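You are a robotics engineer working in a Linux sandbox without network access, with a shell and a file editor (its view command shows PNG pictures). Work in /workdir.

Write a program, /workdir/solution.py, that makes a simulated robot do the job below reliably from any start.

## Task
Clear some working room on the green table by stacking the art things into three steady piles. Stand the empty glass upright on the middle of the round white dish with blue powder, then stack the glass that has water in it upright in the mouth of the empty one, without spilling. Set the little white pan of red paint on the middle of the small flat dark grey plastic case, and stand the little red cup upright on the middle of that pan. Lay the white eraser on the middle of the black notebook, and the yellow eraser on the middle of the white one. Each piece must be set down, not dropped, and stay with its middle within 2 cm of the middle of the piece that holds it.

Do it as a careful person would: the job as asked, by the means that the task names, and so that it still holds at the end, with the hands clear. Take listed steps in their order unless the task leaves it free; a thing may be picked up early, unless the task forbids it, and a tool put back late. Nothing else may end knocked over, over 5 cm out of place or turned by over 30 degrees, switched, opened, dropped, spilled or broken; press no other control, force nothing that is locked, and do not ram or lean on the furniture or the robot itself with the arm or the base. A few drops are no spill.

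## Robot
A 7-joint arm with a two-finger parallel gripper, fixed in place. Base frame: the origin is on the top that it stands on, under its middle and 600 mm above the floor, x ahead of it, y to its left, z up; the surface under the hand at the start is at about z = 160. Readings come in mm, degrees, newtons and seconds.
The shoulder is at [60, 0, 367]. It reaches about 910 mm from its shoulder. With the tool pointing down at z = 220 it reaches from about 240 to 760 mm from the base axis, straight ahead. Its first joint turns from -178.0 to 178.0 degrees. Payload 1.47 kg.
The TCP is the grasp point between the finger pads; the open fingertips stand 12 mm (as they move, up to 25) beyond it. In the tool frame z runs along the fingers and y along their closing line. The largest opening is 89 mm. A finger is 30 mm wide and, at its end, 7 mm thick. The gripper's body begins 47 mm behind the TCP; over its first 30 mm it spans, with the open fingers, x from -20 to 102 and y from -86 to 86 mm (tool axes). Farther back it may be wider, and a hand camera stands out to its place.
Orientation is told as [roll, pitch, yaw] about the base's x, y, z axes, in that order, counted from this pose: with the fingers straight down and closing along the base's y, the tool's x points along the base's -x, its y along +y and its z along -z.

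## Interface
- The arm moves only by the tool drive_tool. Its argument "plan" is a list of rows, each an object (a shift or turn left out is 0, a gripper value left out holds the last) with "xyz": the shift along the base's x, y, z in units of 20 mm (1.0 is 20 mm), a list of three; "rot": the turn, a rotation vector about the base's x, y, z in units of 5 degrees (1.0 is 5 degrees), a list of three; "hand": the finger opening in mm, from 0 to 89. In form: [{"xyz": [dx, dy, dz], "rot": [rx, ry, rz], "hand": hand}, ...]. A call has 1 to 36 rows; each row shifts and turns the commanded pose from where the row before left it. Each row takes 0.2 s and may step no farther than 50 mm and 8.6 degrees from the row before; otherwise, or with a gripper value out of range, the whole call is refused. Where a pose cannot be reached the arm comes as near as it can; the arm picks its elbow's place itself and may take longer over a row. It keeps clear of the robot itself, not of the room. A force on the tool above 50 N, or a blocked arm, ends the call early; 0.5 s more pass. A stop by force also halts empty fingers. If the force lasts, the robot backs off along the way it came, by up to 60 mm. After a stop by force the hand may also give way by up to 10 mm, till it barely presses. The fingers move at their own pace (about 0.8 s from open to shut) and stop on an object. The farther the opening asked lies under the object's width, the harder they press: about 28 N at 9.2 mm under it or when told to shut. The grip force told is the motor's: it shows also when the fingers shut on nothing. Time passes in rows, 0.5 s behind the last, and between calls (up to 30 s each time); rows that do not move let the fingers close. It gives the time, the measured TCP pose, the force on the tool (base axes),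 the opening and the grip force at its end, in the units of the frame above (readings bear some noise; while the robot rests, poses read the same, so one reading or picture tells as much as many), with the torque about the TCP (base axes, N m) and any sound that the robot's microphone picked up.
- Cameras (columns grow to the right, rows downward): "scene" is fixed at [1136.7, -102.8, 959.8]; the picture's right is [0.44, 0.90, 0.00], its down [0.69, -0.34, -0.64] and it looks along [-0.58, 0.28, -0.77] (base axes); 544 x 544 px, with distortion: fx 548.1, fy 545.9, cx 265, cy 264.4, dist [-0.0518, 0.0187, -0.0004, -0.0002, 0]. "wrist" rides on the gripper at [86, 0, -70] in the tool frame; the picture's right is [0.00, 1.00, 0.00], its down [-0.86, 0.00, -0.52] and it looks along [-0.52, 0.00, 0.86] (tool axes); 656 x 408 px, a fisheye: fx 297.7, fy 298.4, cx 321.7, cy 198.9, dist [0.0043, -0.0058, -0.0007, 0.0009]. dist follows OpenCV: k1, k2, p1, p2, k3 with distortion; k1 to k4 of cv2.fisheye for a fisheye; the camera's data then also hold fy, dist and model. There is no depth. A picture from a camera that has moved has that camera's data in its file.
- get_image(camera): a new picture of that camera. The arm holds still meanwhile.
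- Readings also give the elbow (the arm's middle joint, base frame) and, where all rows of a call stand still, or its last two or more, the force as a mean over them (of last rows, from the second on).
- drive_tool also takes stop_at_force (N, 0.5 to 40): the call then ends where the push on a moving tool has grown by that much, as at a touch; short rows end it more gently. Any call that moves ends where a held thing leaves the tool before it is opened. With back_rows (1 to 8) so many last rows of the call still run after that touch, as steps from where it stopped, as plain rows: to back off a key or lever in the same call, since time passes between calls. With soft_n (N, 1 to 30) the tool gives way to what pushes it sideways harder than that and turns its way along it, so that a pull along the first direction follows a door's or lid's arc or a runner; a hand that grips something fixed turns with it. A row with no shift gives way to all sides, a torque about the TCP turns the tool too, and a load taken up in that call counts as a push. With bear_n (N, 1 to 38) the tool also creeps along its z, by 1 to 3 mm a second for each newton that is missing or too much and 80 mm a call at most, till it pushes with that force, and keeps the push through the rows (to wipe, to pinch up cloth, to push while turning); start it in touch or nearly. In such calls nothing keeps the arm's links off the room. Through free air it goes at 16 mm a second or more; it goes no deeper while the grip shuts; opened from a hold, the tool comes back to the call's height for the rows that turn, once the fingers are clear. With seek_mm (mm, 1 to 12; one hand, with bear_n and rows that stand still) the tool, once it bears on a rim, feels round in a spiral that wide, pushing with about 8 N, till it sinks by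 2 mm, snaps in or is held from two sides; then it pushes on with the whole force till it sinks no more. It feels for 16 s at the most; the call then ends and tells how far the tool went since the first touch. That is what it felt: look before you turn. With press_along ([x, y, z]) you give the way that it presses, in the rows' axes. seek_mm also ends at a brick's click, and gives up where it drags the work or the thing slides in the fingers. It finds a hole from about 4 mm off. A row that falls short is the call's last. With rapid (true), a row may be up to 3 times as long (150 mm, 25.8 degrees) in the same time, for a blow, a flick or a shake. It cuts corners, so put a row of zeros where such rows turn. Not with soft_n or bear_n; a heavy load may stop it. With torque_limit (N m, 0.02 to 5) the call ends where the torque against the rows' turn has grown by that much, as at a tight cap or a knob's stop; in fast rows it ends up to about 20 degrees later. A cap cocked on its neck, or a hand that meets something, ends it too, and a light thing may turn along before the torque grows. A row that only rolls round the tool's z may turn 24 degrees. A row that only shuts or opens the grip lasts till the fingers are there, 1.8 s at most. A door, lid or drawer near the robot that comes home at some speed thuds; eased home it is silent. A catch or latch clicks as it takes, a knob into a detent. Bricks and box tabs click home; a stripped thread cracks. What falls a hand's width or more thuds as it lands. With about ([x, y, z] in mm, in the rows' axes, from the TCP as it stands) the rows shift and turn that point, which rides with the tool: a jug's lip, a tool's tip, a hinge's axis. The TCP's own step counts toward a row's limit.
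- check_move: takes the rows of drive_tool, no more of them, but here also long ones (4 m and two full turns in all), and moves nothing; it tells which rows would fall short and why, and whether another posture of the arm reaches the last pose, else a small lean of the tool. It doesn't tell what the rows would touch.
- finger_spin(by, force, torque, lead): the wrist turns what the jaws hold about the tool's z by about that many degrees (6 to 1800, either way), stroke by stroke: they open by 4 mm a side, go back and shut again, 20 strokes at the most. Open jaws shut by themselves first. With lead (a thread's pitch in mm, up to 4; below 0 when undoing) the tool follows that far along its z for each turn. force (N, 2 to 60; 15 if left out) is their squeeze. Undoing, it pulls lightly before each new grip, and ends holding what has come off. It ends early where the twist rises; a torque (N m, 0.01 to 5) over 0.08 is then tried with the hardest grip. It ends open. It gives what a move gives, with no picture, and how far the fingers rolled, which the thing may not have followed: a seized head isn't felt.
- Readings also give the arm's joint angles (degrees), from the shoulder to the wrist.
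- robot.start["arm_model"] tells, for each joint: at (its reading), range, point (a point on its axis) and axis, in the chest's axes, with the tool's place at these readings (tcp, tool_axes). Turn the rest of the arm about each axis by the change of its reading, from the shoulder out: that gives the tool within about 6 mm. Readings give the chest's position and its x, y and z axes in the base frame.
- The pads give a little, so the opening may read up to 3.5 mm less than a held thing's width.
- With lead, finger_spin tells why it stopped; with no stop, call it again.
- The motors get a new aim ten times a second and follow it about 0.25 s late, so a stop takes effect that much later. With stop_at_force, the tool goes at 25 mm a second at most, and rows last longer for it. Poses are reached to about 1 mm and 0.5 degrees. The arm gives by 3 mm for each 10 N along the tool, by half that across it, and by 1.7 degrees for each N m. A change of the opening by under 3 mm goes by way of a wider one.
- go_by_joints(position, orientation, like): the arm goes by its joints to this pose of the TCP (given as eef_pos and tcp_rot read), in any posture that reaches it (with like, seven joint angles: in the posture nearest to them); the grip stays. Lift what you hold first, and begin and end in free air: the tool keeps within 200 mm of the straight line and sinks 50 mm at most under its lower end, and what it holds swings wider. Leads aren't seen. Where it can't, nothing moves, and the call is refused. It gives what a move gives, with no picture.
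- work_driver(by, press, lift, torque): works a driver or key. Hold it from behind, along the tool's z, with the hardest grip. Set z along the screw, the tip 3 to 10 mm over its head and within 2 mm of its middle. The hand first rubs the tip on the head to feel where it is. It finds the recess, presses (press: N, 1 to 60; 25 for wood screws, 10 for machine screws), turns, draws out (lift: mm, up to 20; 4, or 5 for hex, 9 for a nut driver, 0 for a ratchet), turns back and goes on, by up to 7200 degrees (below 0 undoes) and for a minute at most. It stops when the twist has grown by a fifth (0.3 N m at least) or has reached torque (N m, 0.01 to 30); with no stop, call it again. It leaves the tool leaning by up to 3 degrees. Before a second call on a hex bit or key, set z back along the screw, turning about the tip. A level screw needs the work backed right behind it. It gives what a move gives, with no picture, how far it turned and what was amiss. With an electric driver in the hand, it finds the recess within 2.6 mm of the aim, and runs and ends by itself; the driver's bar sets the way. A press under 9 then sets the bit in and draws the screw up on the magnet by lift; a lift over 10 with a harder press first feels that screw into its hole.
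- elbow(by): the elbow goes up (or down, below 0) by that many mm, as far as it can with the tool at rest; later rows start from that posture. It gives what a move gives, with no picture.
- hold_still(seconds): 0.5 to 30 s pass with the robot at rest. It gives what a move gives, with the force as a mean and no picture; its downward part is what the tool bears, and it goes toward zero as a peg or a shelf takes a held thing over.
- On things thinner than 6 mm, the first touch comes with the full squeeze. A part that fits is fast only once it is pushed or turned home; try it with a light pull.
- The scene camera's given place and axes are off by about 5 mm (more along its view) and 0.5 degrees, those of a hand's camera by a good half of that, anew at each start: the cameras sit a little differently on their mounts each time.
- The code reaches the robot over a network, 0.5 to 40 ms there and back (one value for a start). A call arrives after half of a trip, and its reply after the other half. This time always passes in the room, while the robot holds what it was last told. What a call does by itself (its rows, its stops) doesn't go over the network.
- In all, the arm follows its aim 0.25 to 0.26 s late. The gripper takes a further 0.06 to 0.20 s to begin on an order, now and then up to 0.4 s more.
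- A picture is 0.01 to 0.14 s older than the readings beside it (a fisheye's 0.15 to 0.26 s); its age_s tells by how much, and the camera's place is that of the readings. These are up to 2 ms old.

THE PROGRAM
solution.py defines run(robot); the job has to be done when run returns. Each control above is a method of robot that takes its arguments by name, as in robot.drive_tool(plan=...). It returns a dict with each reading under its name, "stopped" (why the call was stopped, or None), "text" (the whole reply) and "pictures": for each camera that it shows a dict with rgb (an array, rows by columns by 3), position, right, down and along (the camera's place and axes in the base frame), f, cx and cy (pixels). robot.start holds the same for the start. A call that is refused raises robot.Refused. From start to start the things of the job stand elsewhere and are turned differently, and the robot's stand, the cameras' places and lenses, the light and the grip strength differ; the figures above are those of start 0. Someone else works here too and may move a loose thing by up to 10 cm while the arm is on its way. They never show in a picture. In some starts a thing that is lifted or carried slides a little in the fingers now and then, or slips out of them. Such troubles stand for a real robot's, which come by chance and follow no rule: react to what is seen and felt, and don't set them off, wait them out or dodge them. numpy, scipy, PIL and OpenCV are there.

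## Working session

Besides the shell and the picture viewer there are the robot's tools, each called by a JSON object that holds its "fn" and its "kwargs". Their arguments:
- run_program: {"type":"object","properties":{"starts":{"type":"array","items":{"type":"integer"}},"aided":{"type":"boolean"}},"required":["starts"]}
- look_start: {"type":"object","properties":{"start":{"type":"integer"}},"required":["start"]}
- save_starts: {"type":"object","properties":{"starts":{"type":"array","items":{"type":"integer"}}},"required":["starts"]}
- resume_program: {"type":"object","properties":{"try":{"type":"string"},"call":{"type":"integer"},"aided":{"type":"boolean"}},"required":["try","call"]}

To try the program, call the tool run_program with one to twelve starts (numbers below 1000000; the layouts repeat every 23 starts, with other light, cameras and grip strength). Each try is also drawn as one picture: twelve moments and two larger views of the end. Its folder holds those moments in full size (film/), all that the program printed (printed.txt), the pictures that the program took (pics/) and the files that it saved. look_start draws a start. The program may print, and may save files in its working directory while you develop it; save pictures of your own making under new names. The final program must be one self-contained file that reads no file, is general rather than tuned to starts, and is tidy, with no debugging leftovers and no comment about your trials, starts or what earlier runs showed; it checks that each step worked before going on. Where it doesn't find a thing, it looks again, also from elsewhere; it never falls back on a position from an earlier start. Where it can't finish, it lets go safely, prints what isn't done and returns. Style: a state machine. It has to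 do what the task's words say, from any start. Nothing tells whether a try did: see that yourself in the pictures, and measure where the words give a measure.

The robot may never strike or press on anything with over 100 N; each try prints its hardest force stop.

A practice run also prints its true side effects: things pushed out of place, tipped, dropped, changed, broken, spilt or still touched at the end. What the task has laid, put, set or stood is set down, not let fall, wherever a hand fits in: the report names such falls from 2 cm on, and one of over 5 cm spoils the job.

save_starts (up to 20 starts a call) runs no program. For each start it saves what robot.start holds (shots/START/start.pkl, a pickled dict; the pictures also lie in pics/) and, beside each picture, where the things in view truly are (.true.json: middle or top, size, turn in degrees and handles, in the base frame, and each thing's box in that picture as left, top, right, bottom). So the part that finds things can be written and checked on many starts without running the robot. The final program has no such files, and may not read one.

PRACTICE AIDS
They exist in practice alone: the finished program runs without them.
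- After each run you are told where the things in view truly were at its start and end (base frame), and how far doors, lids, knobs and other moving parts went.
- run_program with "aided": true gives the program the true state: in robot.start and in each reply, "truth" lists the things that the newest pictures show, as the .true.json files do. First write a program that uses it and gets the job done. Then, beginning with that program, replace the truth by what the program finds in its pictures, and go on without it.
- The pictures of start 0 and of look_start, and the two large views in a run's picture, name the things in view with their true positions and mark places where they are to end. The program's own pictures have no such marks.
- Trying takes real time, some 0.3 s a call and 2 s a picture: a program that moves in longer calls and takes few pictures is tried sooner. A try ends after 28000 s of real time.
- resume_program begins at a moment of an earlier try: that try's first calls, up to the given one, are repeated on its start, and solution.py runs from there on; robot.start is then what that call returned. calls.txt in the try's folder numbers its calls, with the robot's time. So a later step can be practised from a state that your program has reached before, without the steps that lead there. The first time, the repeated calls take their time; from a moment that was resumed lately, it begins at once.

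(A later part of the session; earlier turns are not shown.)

View /workdir/v/scene_0.png

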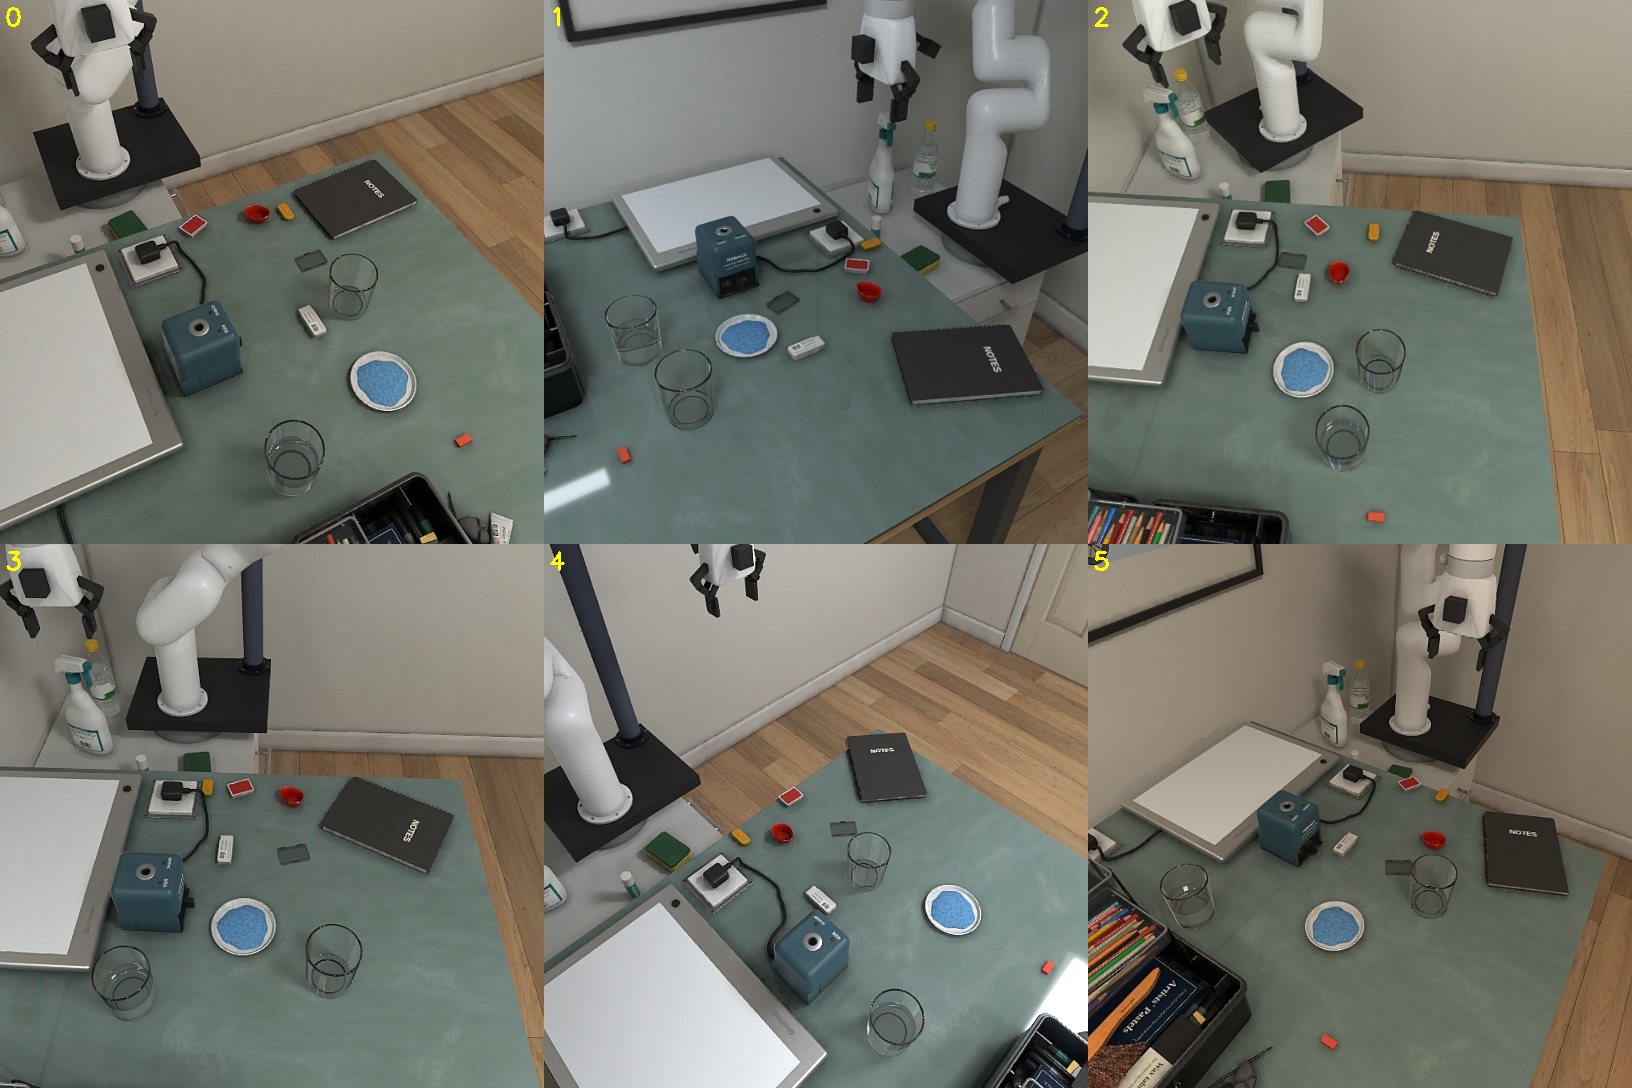

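View /workdir/v/s0.png

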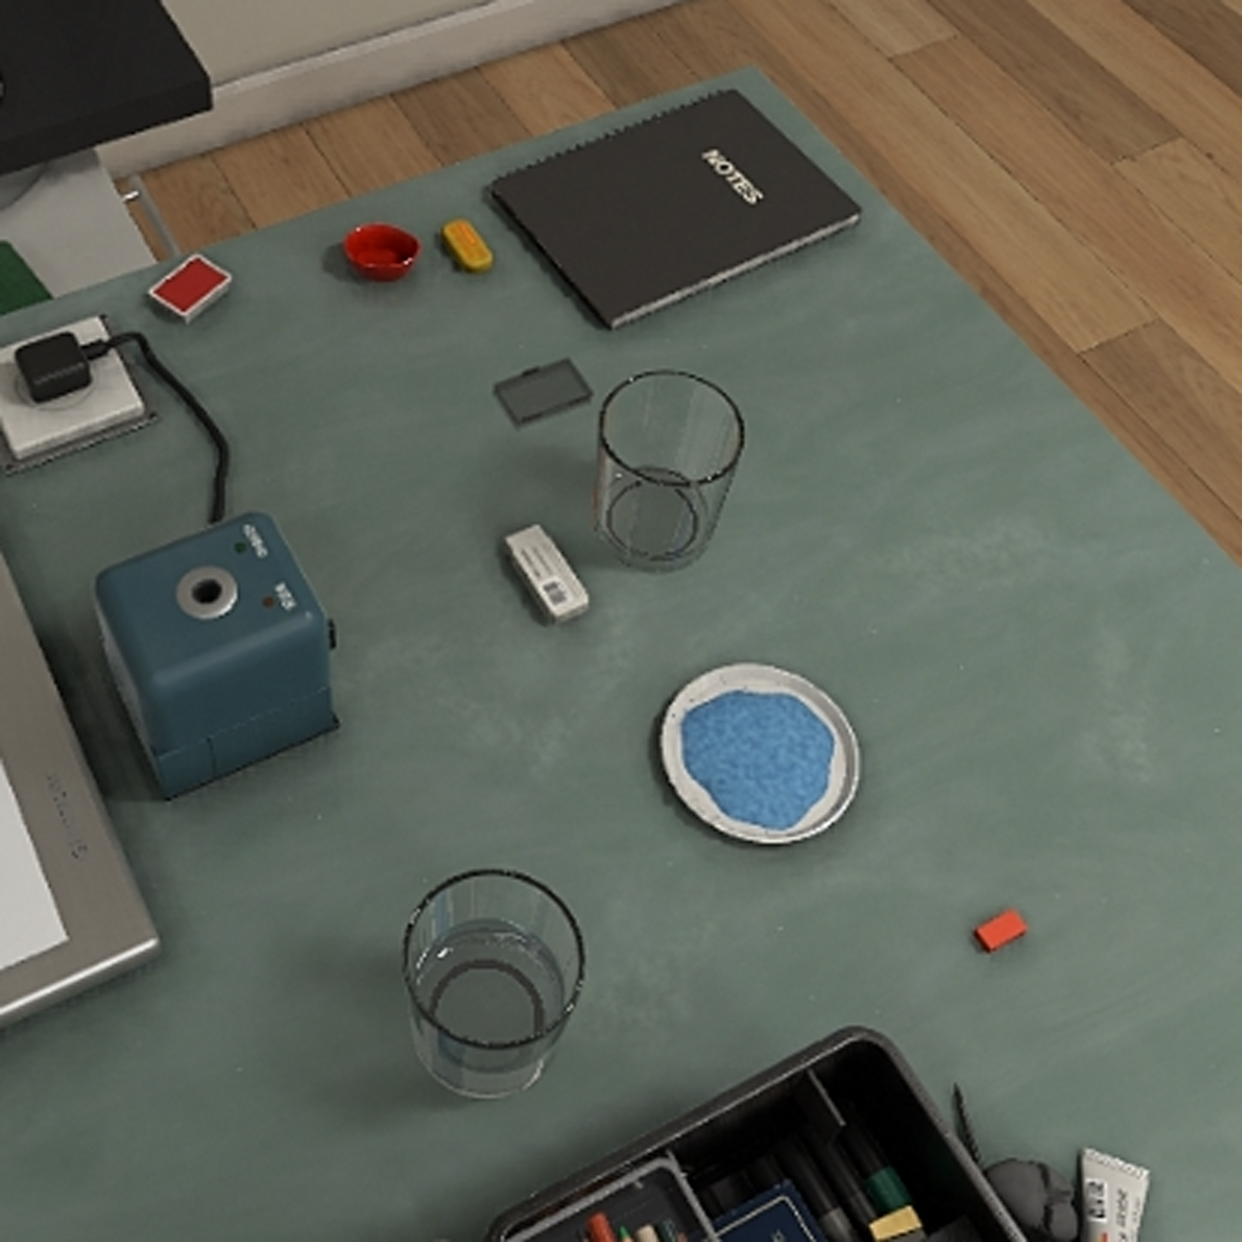

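View /workdir/v/scene_6.png

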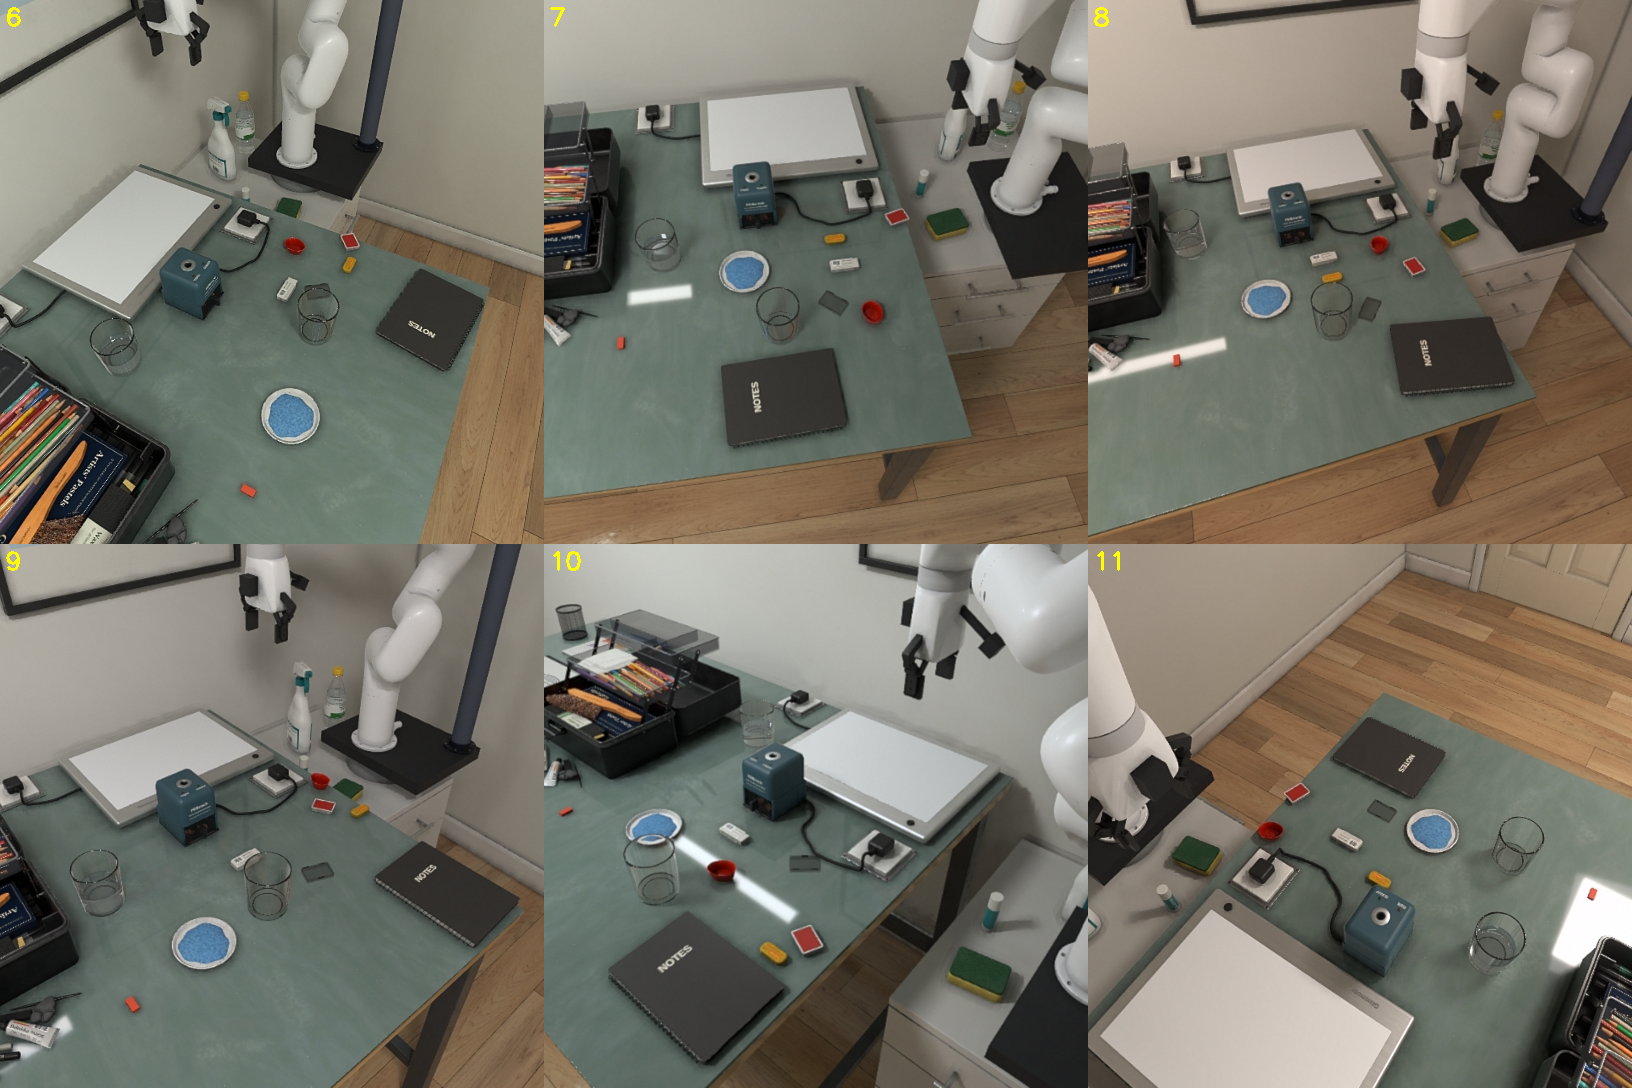

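View /workdir/v/scene_12.png

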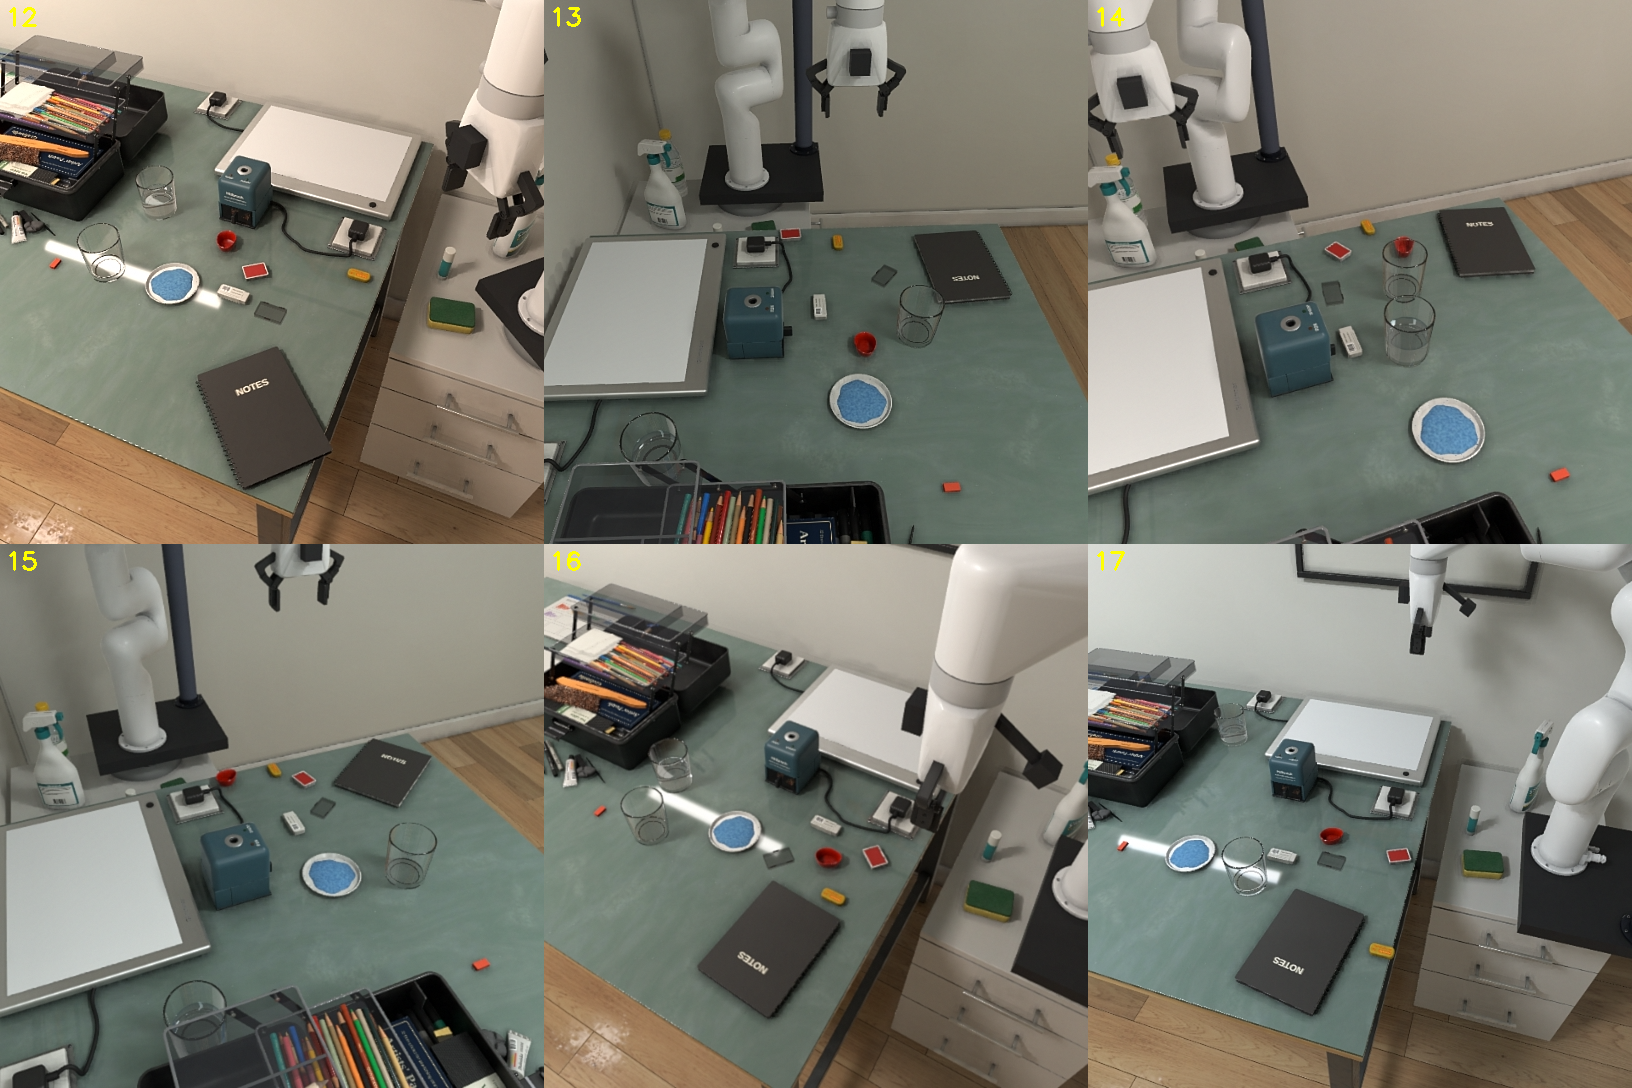

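View /workdir/v/scene_18.png

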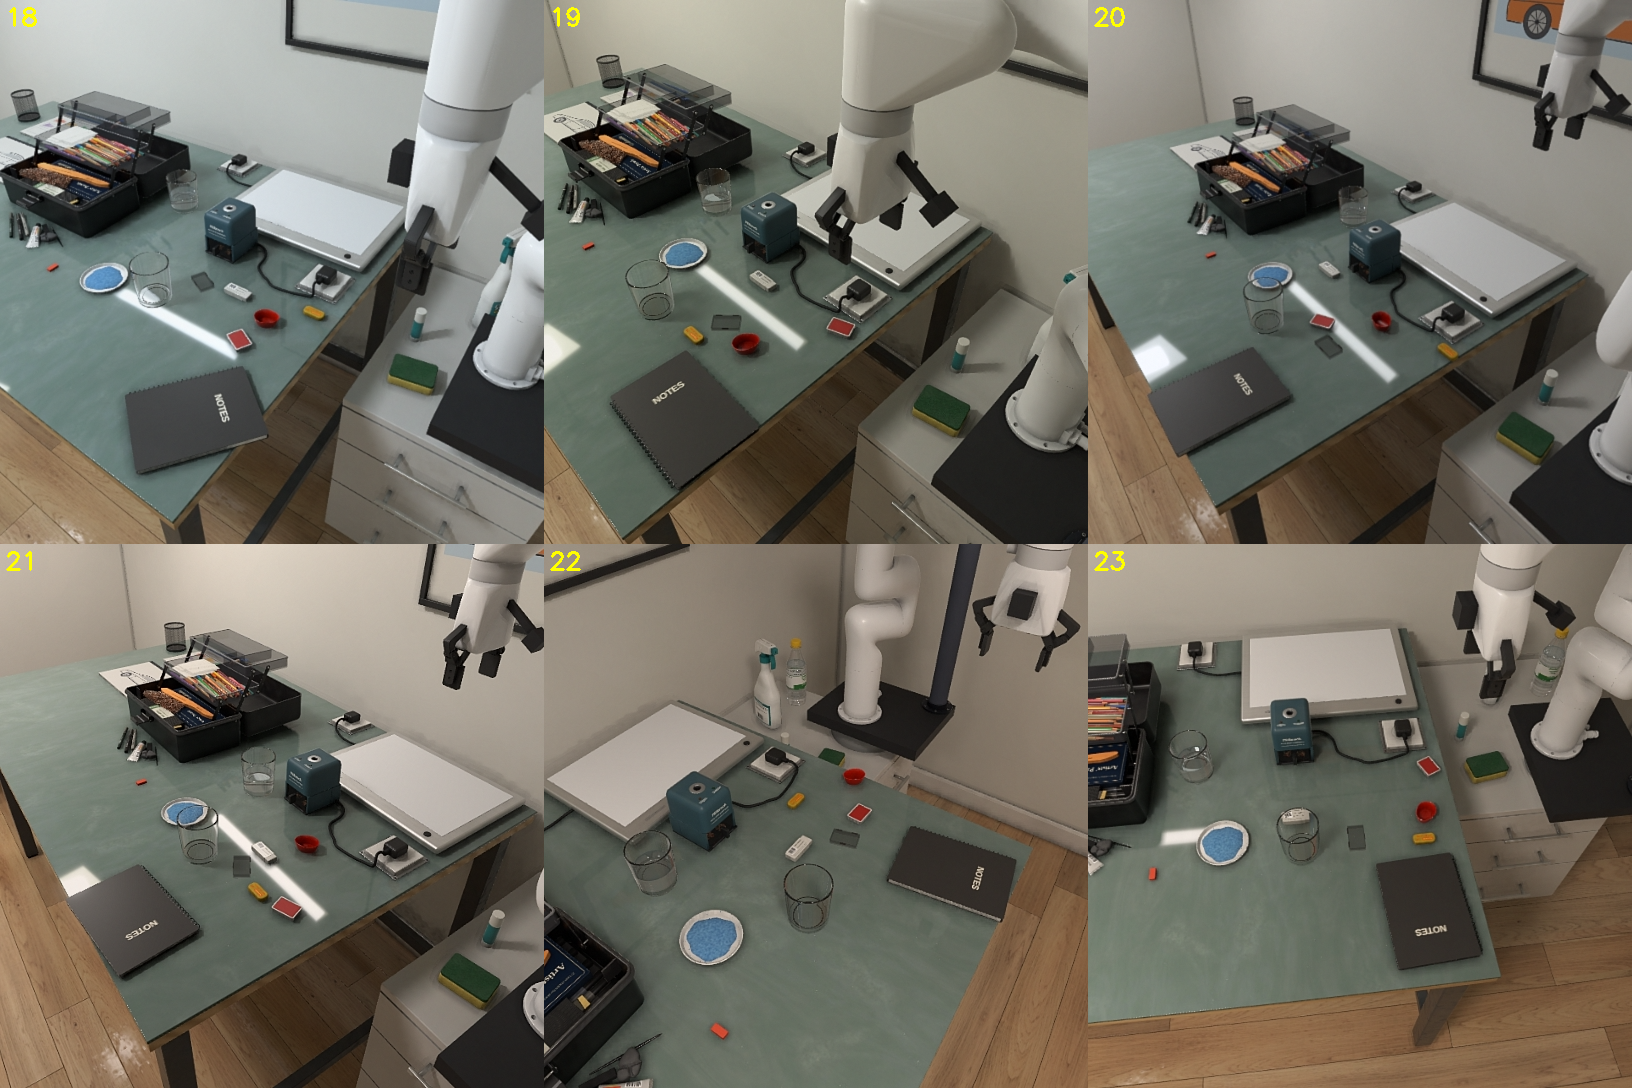

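View /workdir/v/wrist_0.png

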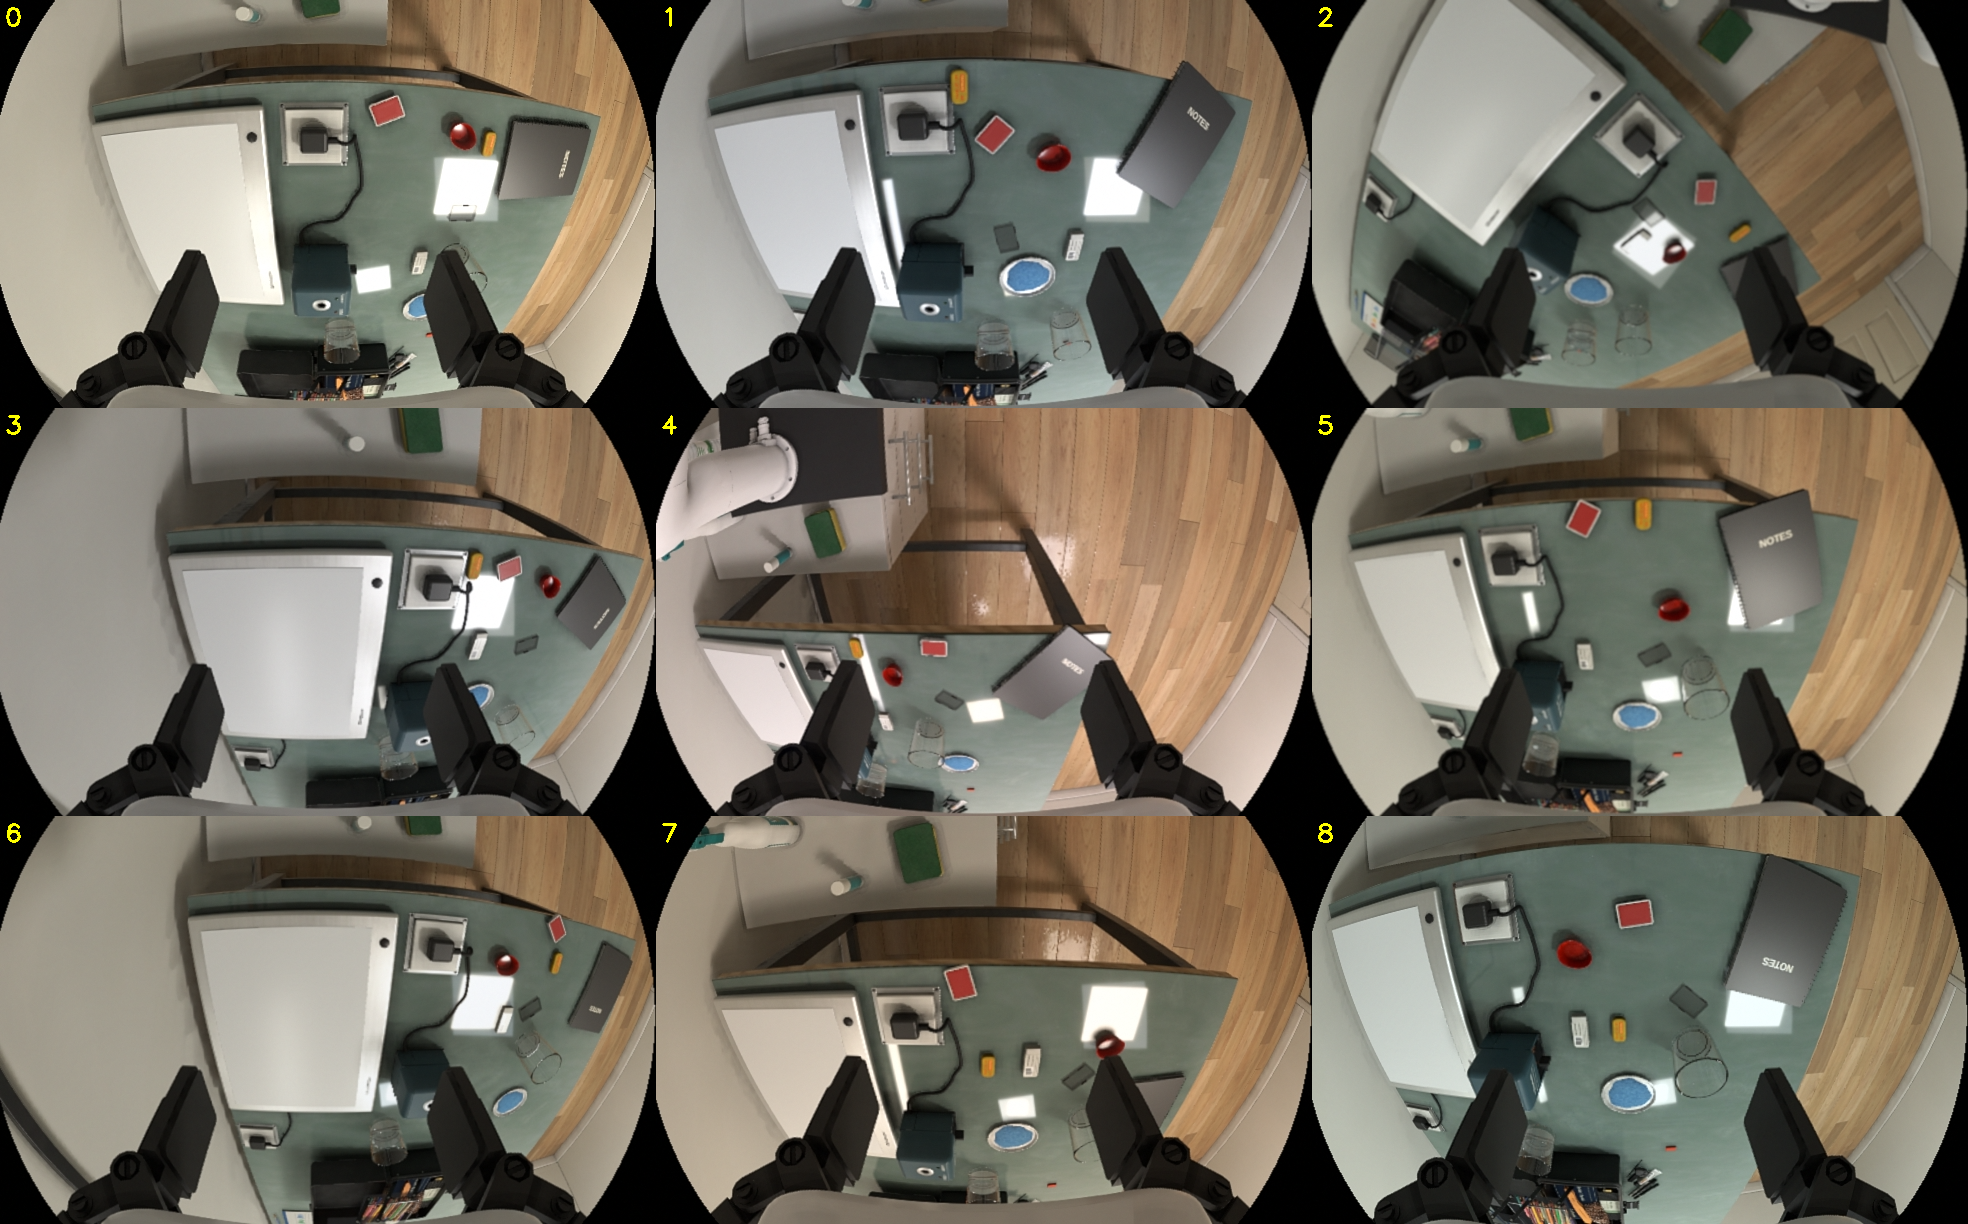

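```bash
cd /workdir; cat > lib0.py <<'E'
import numpy as np, cv2, pickle, time
from scipy.spatial.transform import Rotation as Rot
R0=np.diag([-1.,1,-1])
def rpy2R(rpy): return Rot.from_euler('xyz',rpy,degrees=True).as_matrix()@R0
def R2rpy(R): return Rot.from_matrix(R@R0).as_euler('xyz',degrees=True)
def Rz(a): return Rot.from_euler('z',a,degrees=True).as_matrix()
def Ry(a): return Rot.from_euler('y',a,degrees=True).as_matrix()
def Rx(a): return Rot.from_euler('x',a,degrees=True).as_matrix()
class Arm:
    def __init__(s,robot):
        s.r=robot; s.last=robot.start; s.log=[]
    def pose(s): return np.array(s.last['eef_pos']),rpy2R(s.last['tcp_rot'])
    def note(s,tag,o):
        s.last=o
        print(tag,{k:o.get(k) for k in ['time','eef_pos','tcp_rot','force','opening','grip_force','joint angles','elbow','stopped']},list(o.get('pictures',{}) or {}))
        s.log.append((tag,o))
        return o
    def rows(s,p,R=None,hand=None,step=40,rstep=7,n=None):
        p0,Ra=s.pose()
        if R is None: R=Ra
        d=np.array(p,float)-p0; rv=Rot.from_matrix(R@Ra.T).as_rotvec(degrees=True)
        n=n or int(max(1,np.ceil(np.linalg.norm(d)/step),np.ceil(np.linalg.norm(rv)/rstep)))
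        rows=[{'xyz':(d/n/20).tolist(),'rot':(rv/n/5).tolist()} for i in range(n)]
        if hand is not None: rows[0]['hand']=hand
        return rows
    def move(s,p,R=None,hand=None,step=40,rstep=7,tag='move',**kw):
        rows=s.rows(p,R,hand,step,rstep)
        for i in range(0,len(rows),36):
            o=s.note(tag,s.r.drive_tool(plan=rows[i:i+36],**kw))
            if o['stopped']: break
        return o
    def hand(s,w,tag='hand'):
        return s.note(tag,s.r.drive_tool(plan=[{'hand':w}]))
    def pic(s,cam,tag):
        o=s.r.get_image(camera=cam); s.log.append((tag,o)); return o
    def save(s): pickle.dump(s.log,open('log.pkl','wb'))
E
cat lib0.py > solution.py; cat >> solution.py <<'E'
def run(robot):
    a=Arm(robot)
    print([m for m in dir(robot) if not m.startswith('_')])
    try:
        t=time.time()
        o=robot.go_by_joints(position=[480,150,480],orientation=[0,0,0],like=[15,-10,0,70,0,80,15]); a.note('joints',o); print(o['text'],time.time()-t)
        t=time.time();o=a.move([560,200,400],R0); print(o['text'],time.time()-t,list(o))
        t=time.time();o=a.pic('wrist','w1'); print(o['text'],time.time()-t,list(o))
        print(robot.check_move(plan=[{'xyz':[20,0,0]}]))
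        a.move([540,160,230],R0)
        for w in [89,75,60,45,30,15,0]:
            a.hand(w)
            a.move([540,160,195],R0)
            o=a.move([540,160,165],R0,step=3,stop_at_force=3,tag='touch%d'%w); print(o['text'])
            a.move([540,160,200],R0)
        a.move([560,160,450],R0,hand=89)
        a.move([700,60,560],R0)
        a.pic('scene','s')
    finally:
        a.save()
E
```

```text
(no output)
```

{"fn": "run_program", "kwargs": {"starts": [0], "aided": true}}

```text
start 0: the program ran to its end; ended at 43 s after 36 calls; force stops 0; side effects: none; picture: runs/003_start0/film.png
truly, at the start (base frame, mm): spare glass middle [699.0, 276.0, 206.0], turned -2.0 degrees; chalk powder dish middle [855.0, 246.0, 165.0], turned -170.0 degrees; water glass middle [916.0, 50.0, 206.0], turned -99.0 degrees; watercolour pan middle [409.0, 100.0, 166.0], turned -66.0 degrees; chalk case middle [588.0, 264.0, 165.0], turned -91.0 degrees; mixing cup middle [440.0, 224.0, 170.0], turned -125.0 degrees; sleeved eraser middle [706.0, 200.0, 166.0], turned 180.0 degrees; notebook middle [475.0, 430.0, 167.0], turned 3.0 degrees; soft art eraser middle [453.0, 281.0, 166.0], turned 180.0 degrees; electric pencil sharpener plug middle [450.0, -5.0, 175.0], turned 180.0 degrees; light box power button middle [445.0, -95.0, 182.0], slid to -0.0 (shut 0.0, open 2.0); electric pencil sharpener cord middle [545.0, 34.0, 168.0]; electric pencil sharpener middle [700.0, 5.0, 216.0], turned 180.0 degrees
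truly, at the end (base frame, mm): spare glass middle [699.0, 276.0, 206.0], turned -2.0 degrees; chalk powder dish middle [855.0, 246.0, 165.0], turned -170.0 degrees; water glass middle [916.0, 50.0, 206.0], turned -99.0 degrees; watercolour pan middle [409.0, 100.0, 166.0], turned -66.0 degrees; chalk case middle [588.0, 264.0, 165.0], turned -91.0 degrees; mixing cup middle [440.0, 224.0, 170.0], turned -125.0 degrees; sleeved eraser middle [706.0, 200.0, 166.0], turned 180.0 degrees; notebook middle [475.0, 430.0, 167.0], turned 3.0 degrees; soft art eraser middle [453.0, 281.0, 166.0], turned 180.0 degrees; electric pencil sharpener middle [700.0, 5.0, 216.0], turned 180.0 degrees; shavings drawer middle [700.0, 27.0, 186.0], turned 180.0 degrees; electric pencil sharpener cord middle [545.0, 34.0, 168.0]; chalk case lid middle [588.0, 264.0, 171.0], turned to -0.0 degrees (shut 0.0, open 140.0); electric pencil sharpener plug middle [450.0, -5.0, 175.0], turned 180.0 degrees; light box power button middle [445.0, -95.0, 182.0], slid to -0.0 (shut 0.0, open 2.0)
truly, parts that move: light box power button slides from 0 (shut) to 2 (open) mm: -0 at the start, -0 to -0 on the way, -0 at the end; chalk case lid turns from 0 (shut) to 140 (open) degrees: -0 at the start, -0 to -0 on the way, -0 at the end
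.8], 'tcp_rot': [0.3, -0.3, 0.3], 'force': [-0.1, -0.4, -0.4], 'opening': 14.9, 'grip_force': 0.1, 'joint angles': [-49.0, 55.3, 81.4, 114.4, -60.1, 69.3, -123.1], 'elbow': [256.9, -149.8, 527.0], 'stopped': None} []
hand {'time': 36.5, 'eef_pos': [540.3, 159.9, 199.0], 'tcp_rot': [0.3, -0.2, 0.3], 'force': [0.7, -0.8, -0.6], 'opening': 0.0, 'grip_force': 22.7, 'joint angles': [-48.8, 55.3, 81.4, 114.2, -60.1, 69.4, -123.1], 'elbow': [259.9, -150.5, 527.4], 'stopped': None} []
move {'time': 37.2, 'eef_pos': [540.5, 160.4, 194.9], 'tcp_rot': [-0.1, 0.0, -0.2], 'force': [-0.1, 0.0, -0.8], 'opening': 0.0, 'grip_force': 22.5, 'joint angles': [-48.1, 55.3, 80.7, 114.0, -60.2, 69.4, -122.4], 'elbow': [261.9, -149.6, 527.3], 'stopped': None} []
touch0 {'time': 38.8, 'eef_pos': [538.8, 160.4, 184.4], 'tcp_rot': [-0.1, 0.0, -0.1], 'force': [-0.3, 0.3, -0.1], 'opening': 0.0, 'grip_force': 22.5, 'joint angles': [-47.8, 55.7, 79.4, 114.6, -61.1, 68.2, -121.9], 'elbow': [266.2, -146.9, 525.1], 'stopped': "stopped in row 5: the force on the tool changed by as much as was asked; the commanded pose now lies on the row's line, as far along as the tool got"} []
time: 38.8
eef_pos: [538.8, 160.4, 184.4]
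tcp_rot: [-0.1, 0.0, -0.1]
force: [-0.3, 0.3, -0.1]
torque: [-0.02, 0.02, -0.03]
opening: 0.0
grip_force: 22.5
joint angles: [-47.8, 55.7, 79.4, 114.6, -61.1, 68.2, -121.9]
elbow: [266.2, -146.9, 525.1]
joints allow a turn about the tool's z of: [330.0, -60.0]
chest position: [-0.1, -0.1, 367.1]
chest axes: [[1.0, 0.0, 0.0], [0.0, 1.0, 0.0], [0.0, 0.0, 1.0]]
stopped in row 5: the force on the tool changed by as much as was asked; the commanded pose now lies on the row's line, as far along as the tool got
move {'time': 39.5, 'eef_pos': [539.5, 160.4, 200.1], 'tcp_rot': [0.1, 0.3, 0.3], 'force': [-0.7, -0.3, 1.2], 'opening': 0.0, 'grip_force': 22.8, 'joint angles': [-48.4, 54.9, 81.2, 113.8, -59.2, 69.7, -123.4], 'elbow': [259.4, -147.6, 529.2], 'stopped': None} []
move {'time': 41.4, 'eef_pos': [560.5, 157.9, 449.4], 'tcp_rot': [0.1, -0.1, 0.0], 'force': [0.2, -0.4, 0.1], 'opening': 88.7, 'grip_force': 0.0, 'joint angles': [-43.2, 41.3, 94.0, 82.4, -41.7, 98.1, -135.2], 'elbow': [235.3, -89.6, 588.1], 'stopped': None} []
move {'time': 42.7, 'eef_pos': [640.9, 104.0, 513.3], 'tcp_rot': [0.2, 0.1, 0.0], 'force': [-0.6, 0.7, 0.1], 'opening': 88.7, 'grip_force': 0.1, 'joint angles': [-4.9, 48.3, 70.7, 24.6, -54.3, 120.2, -157.8], 'elbow': [294.0, 29.4, 550.7], 'stopped': None} []
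```

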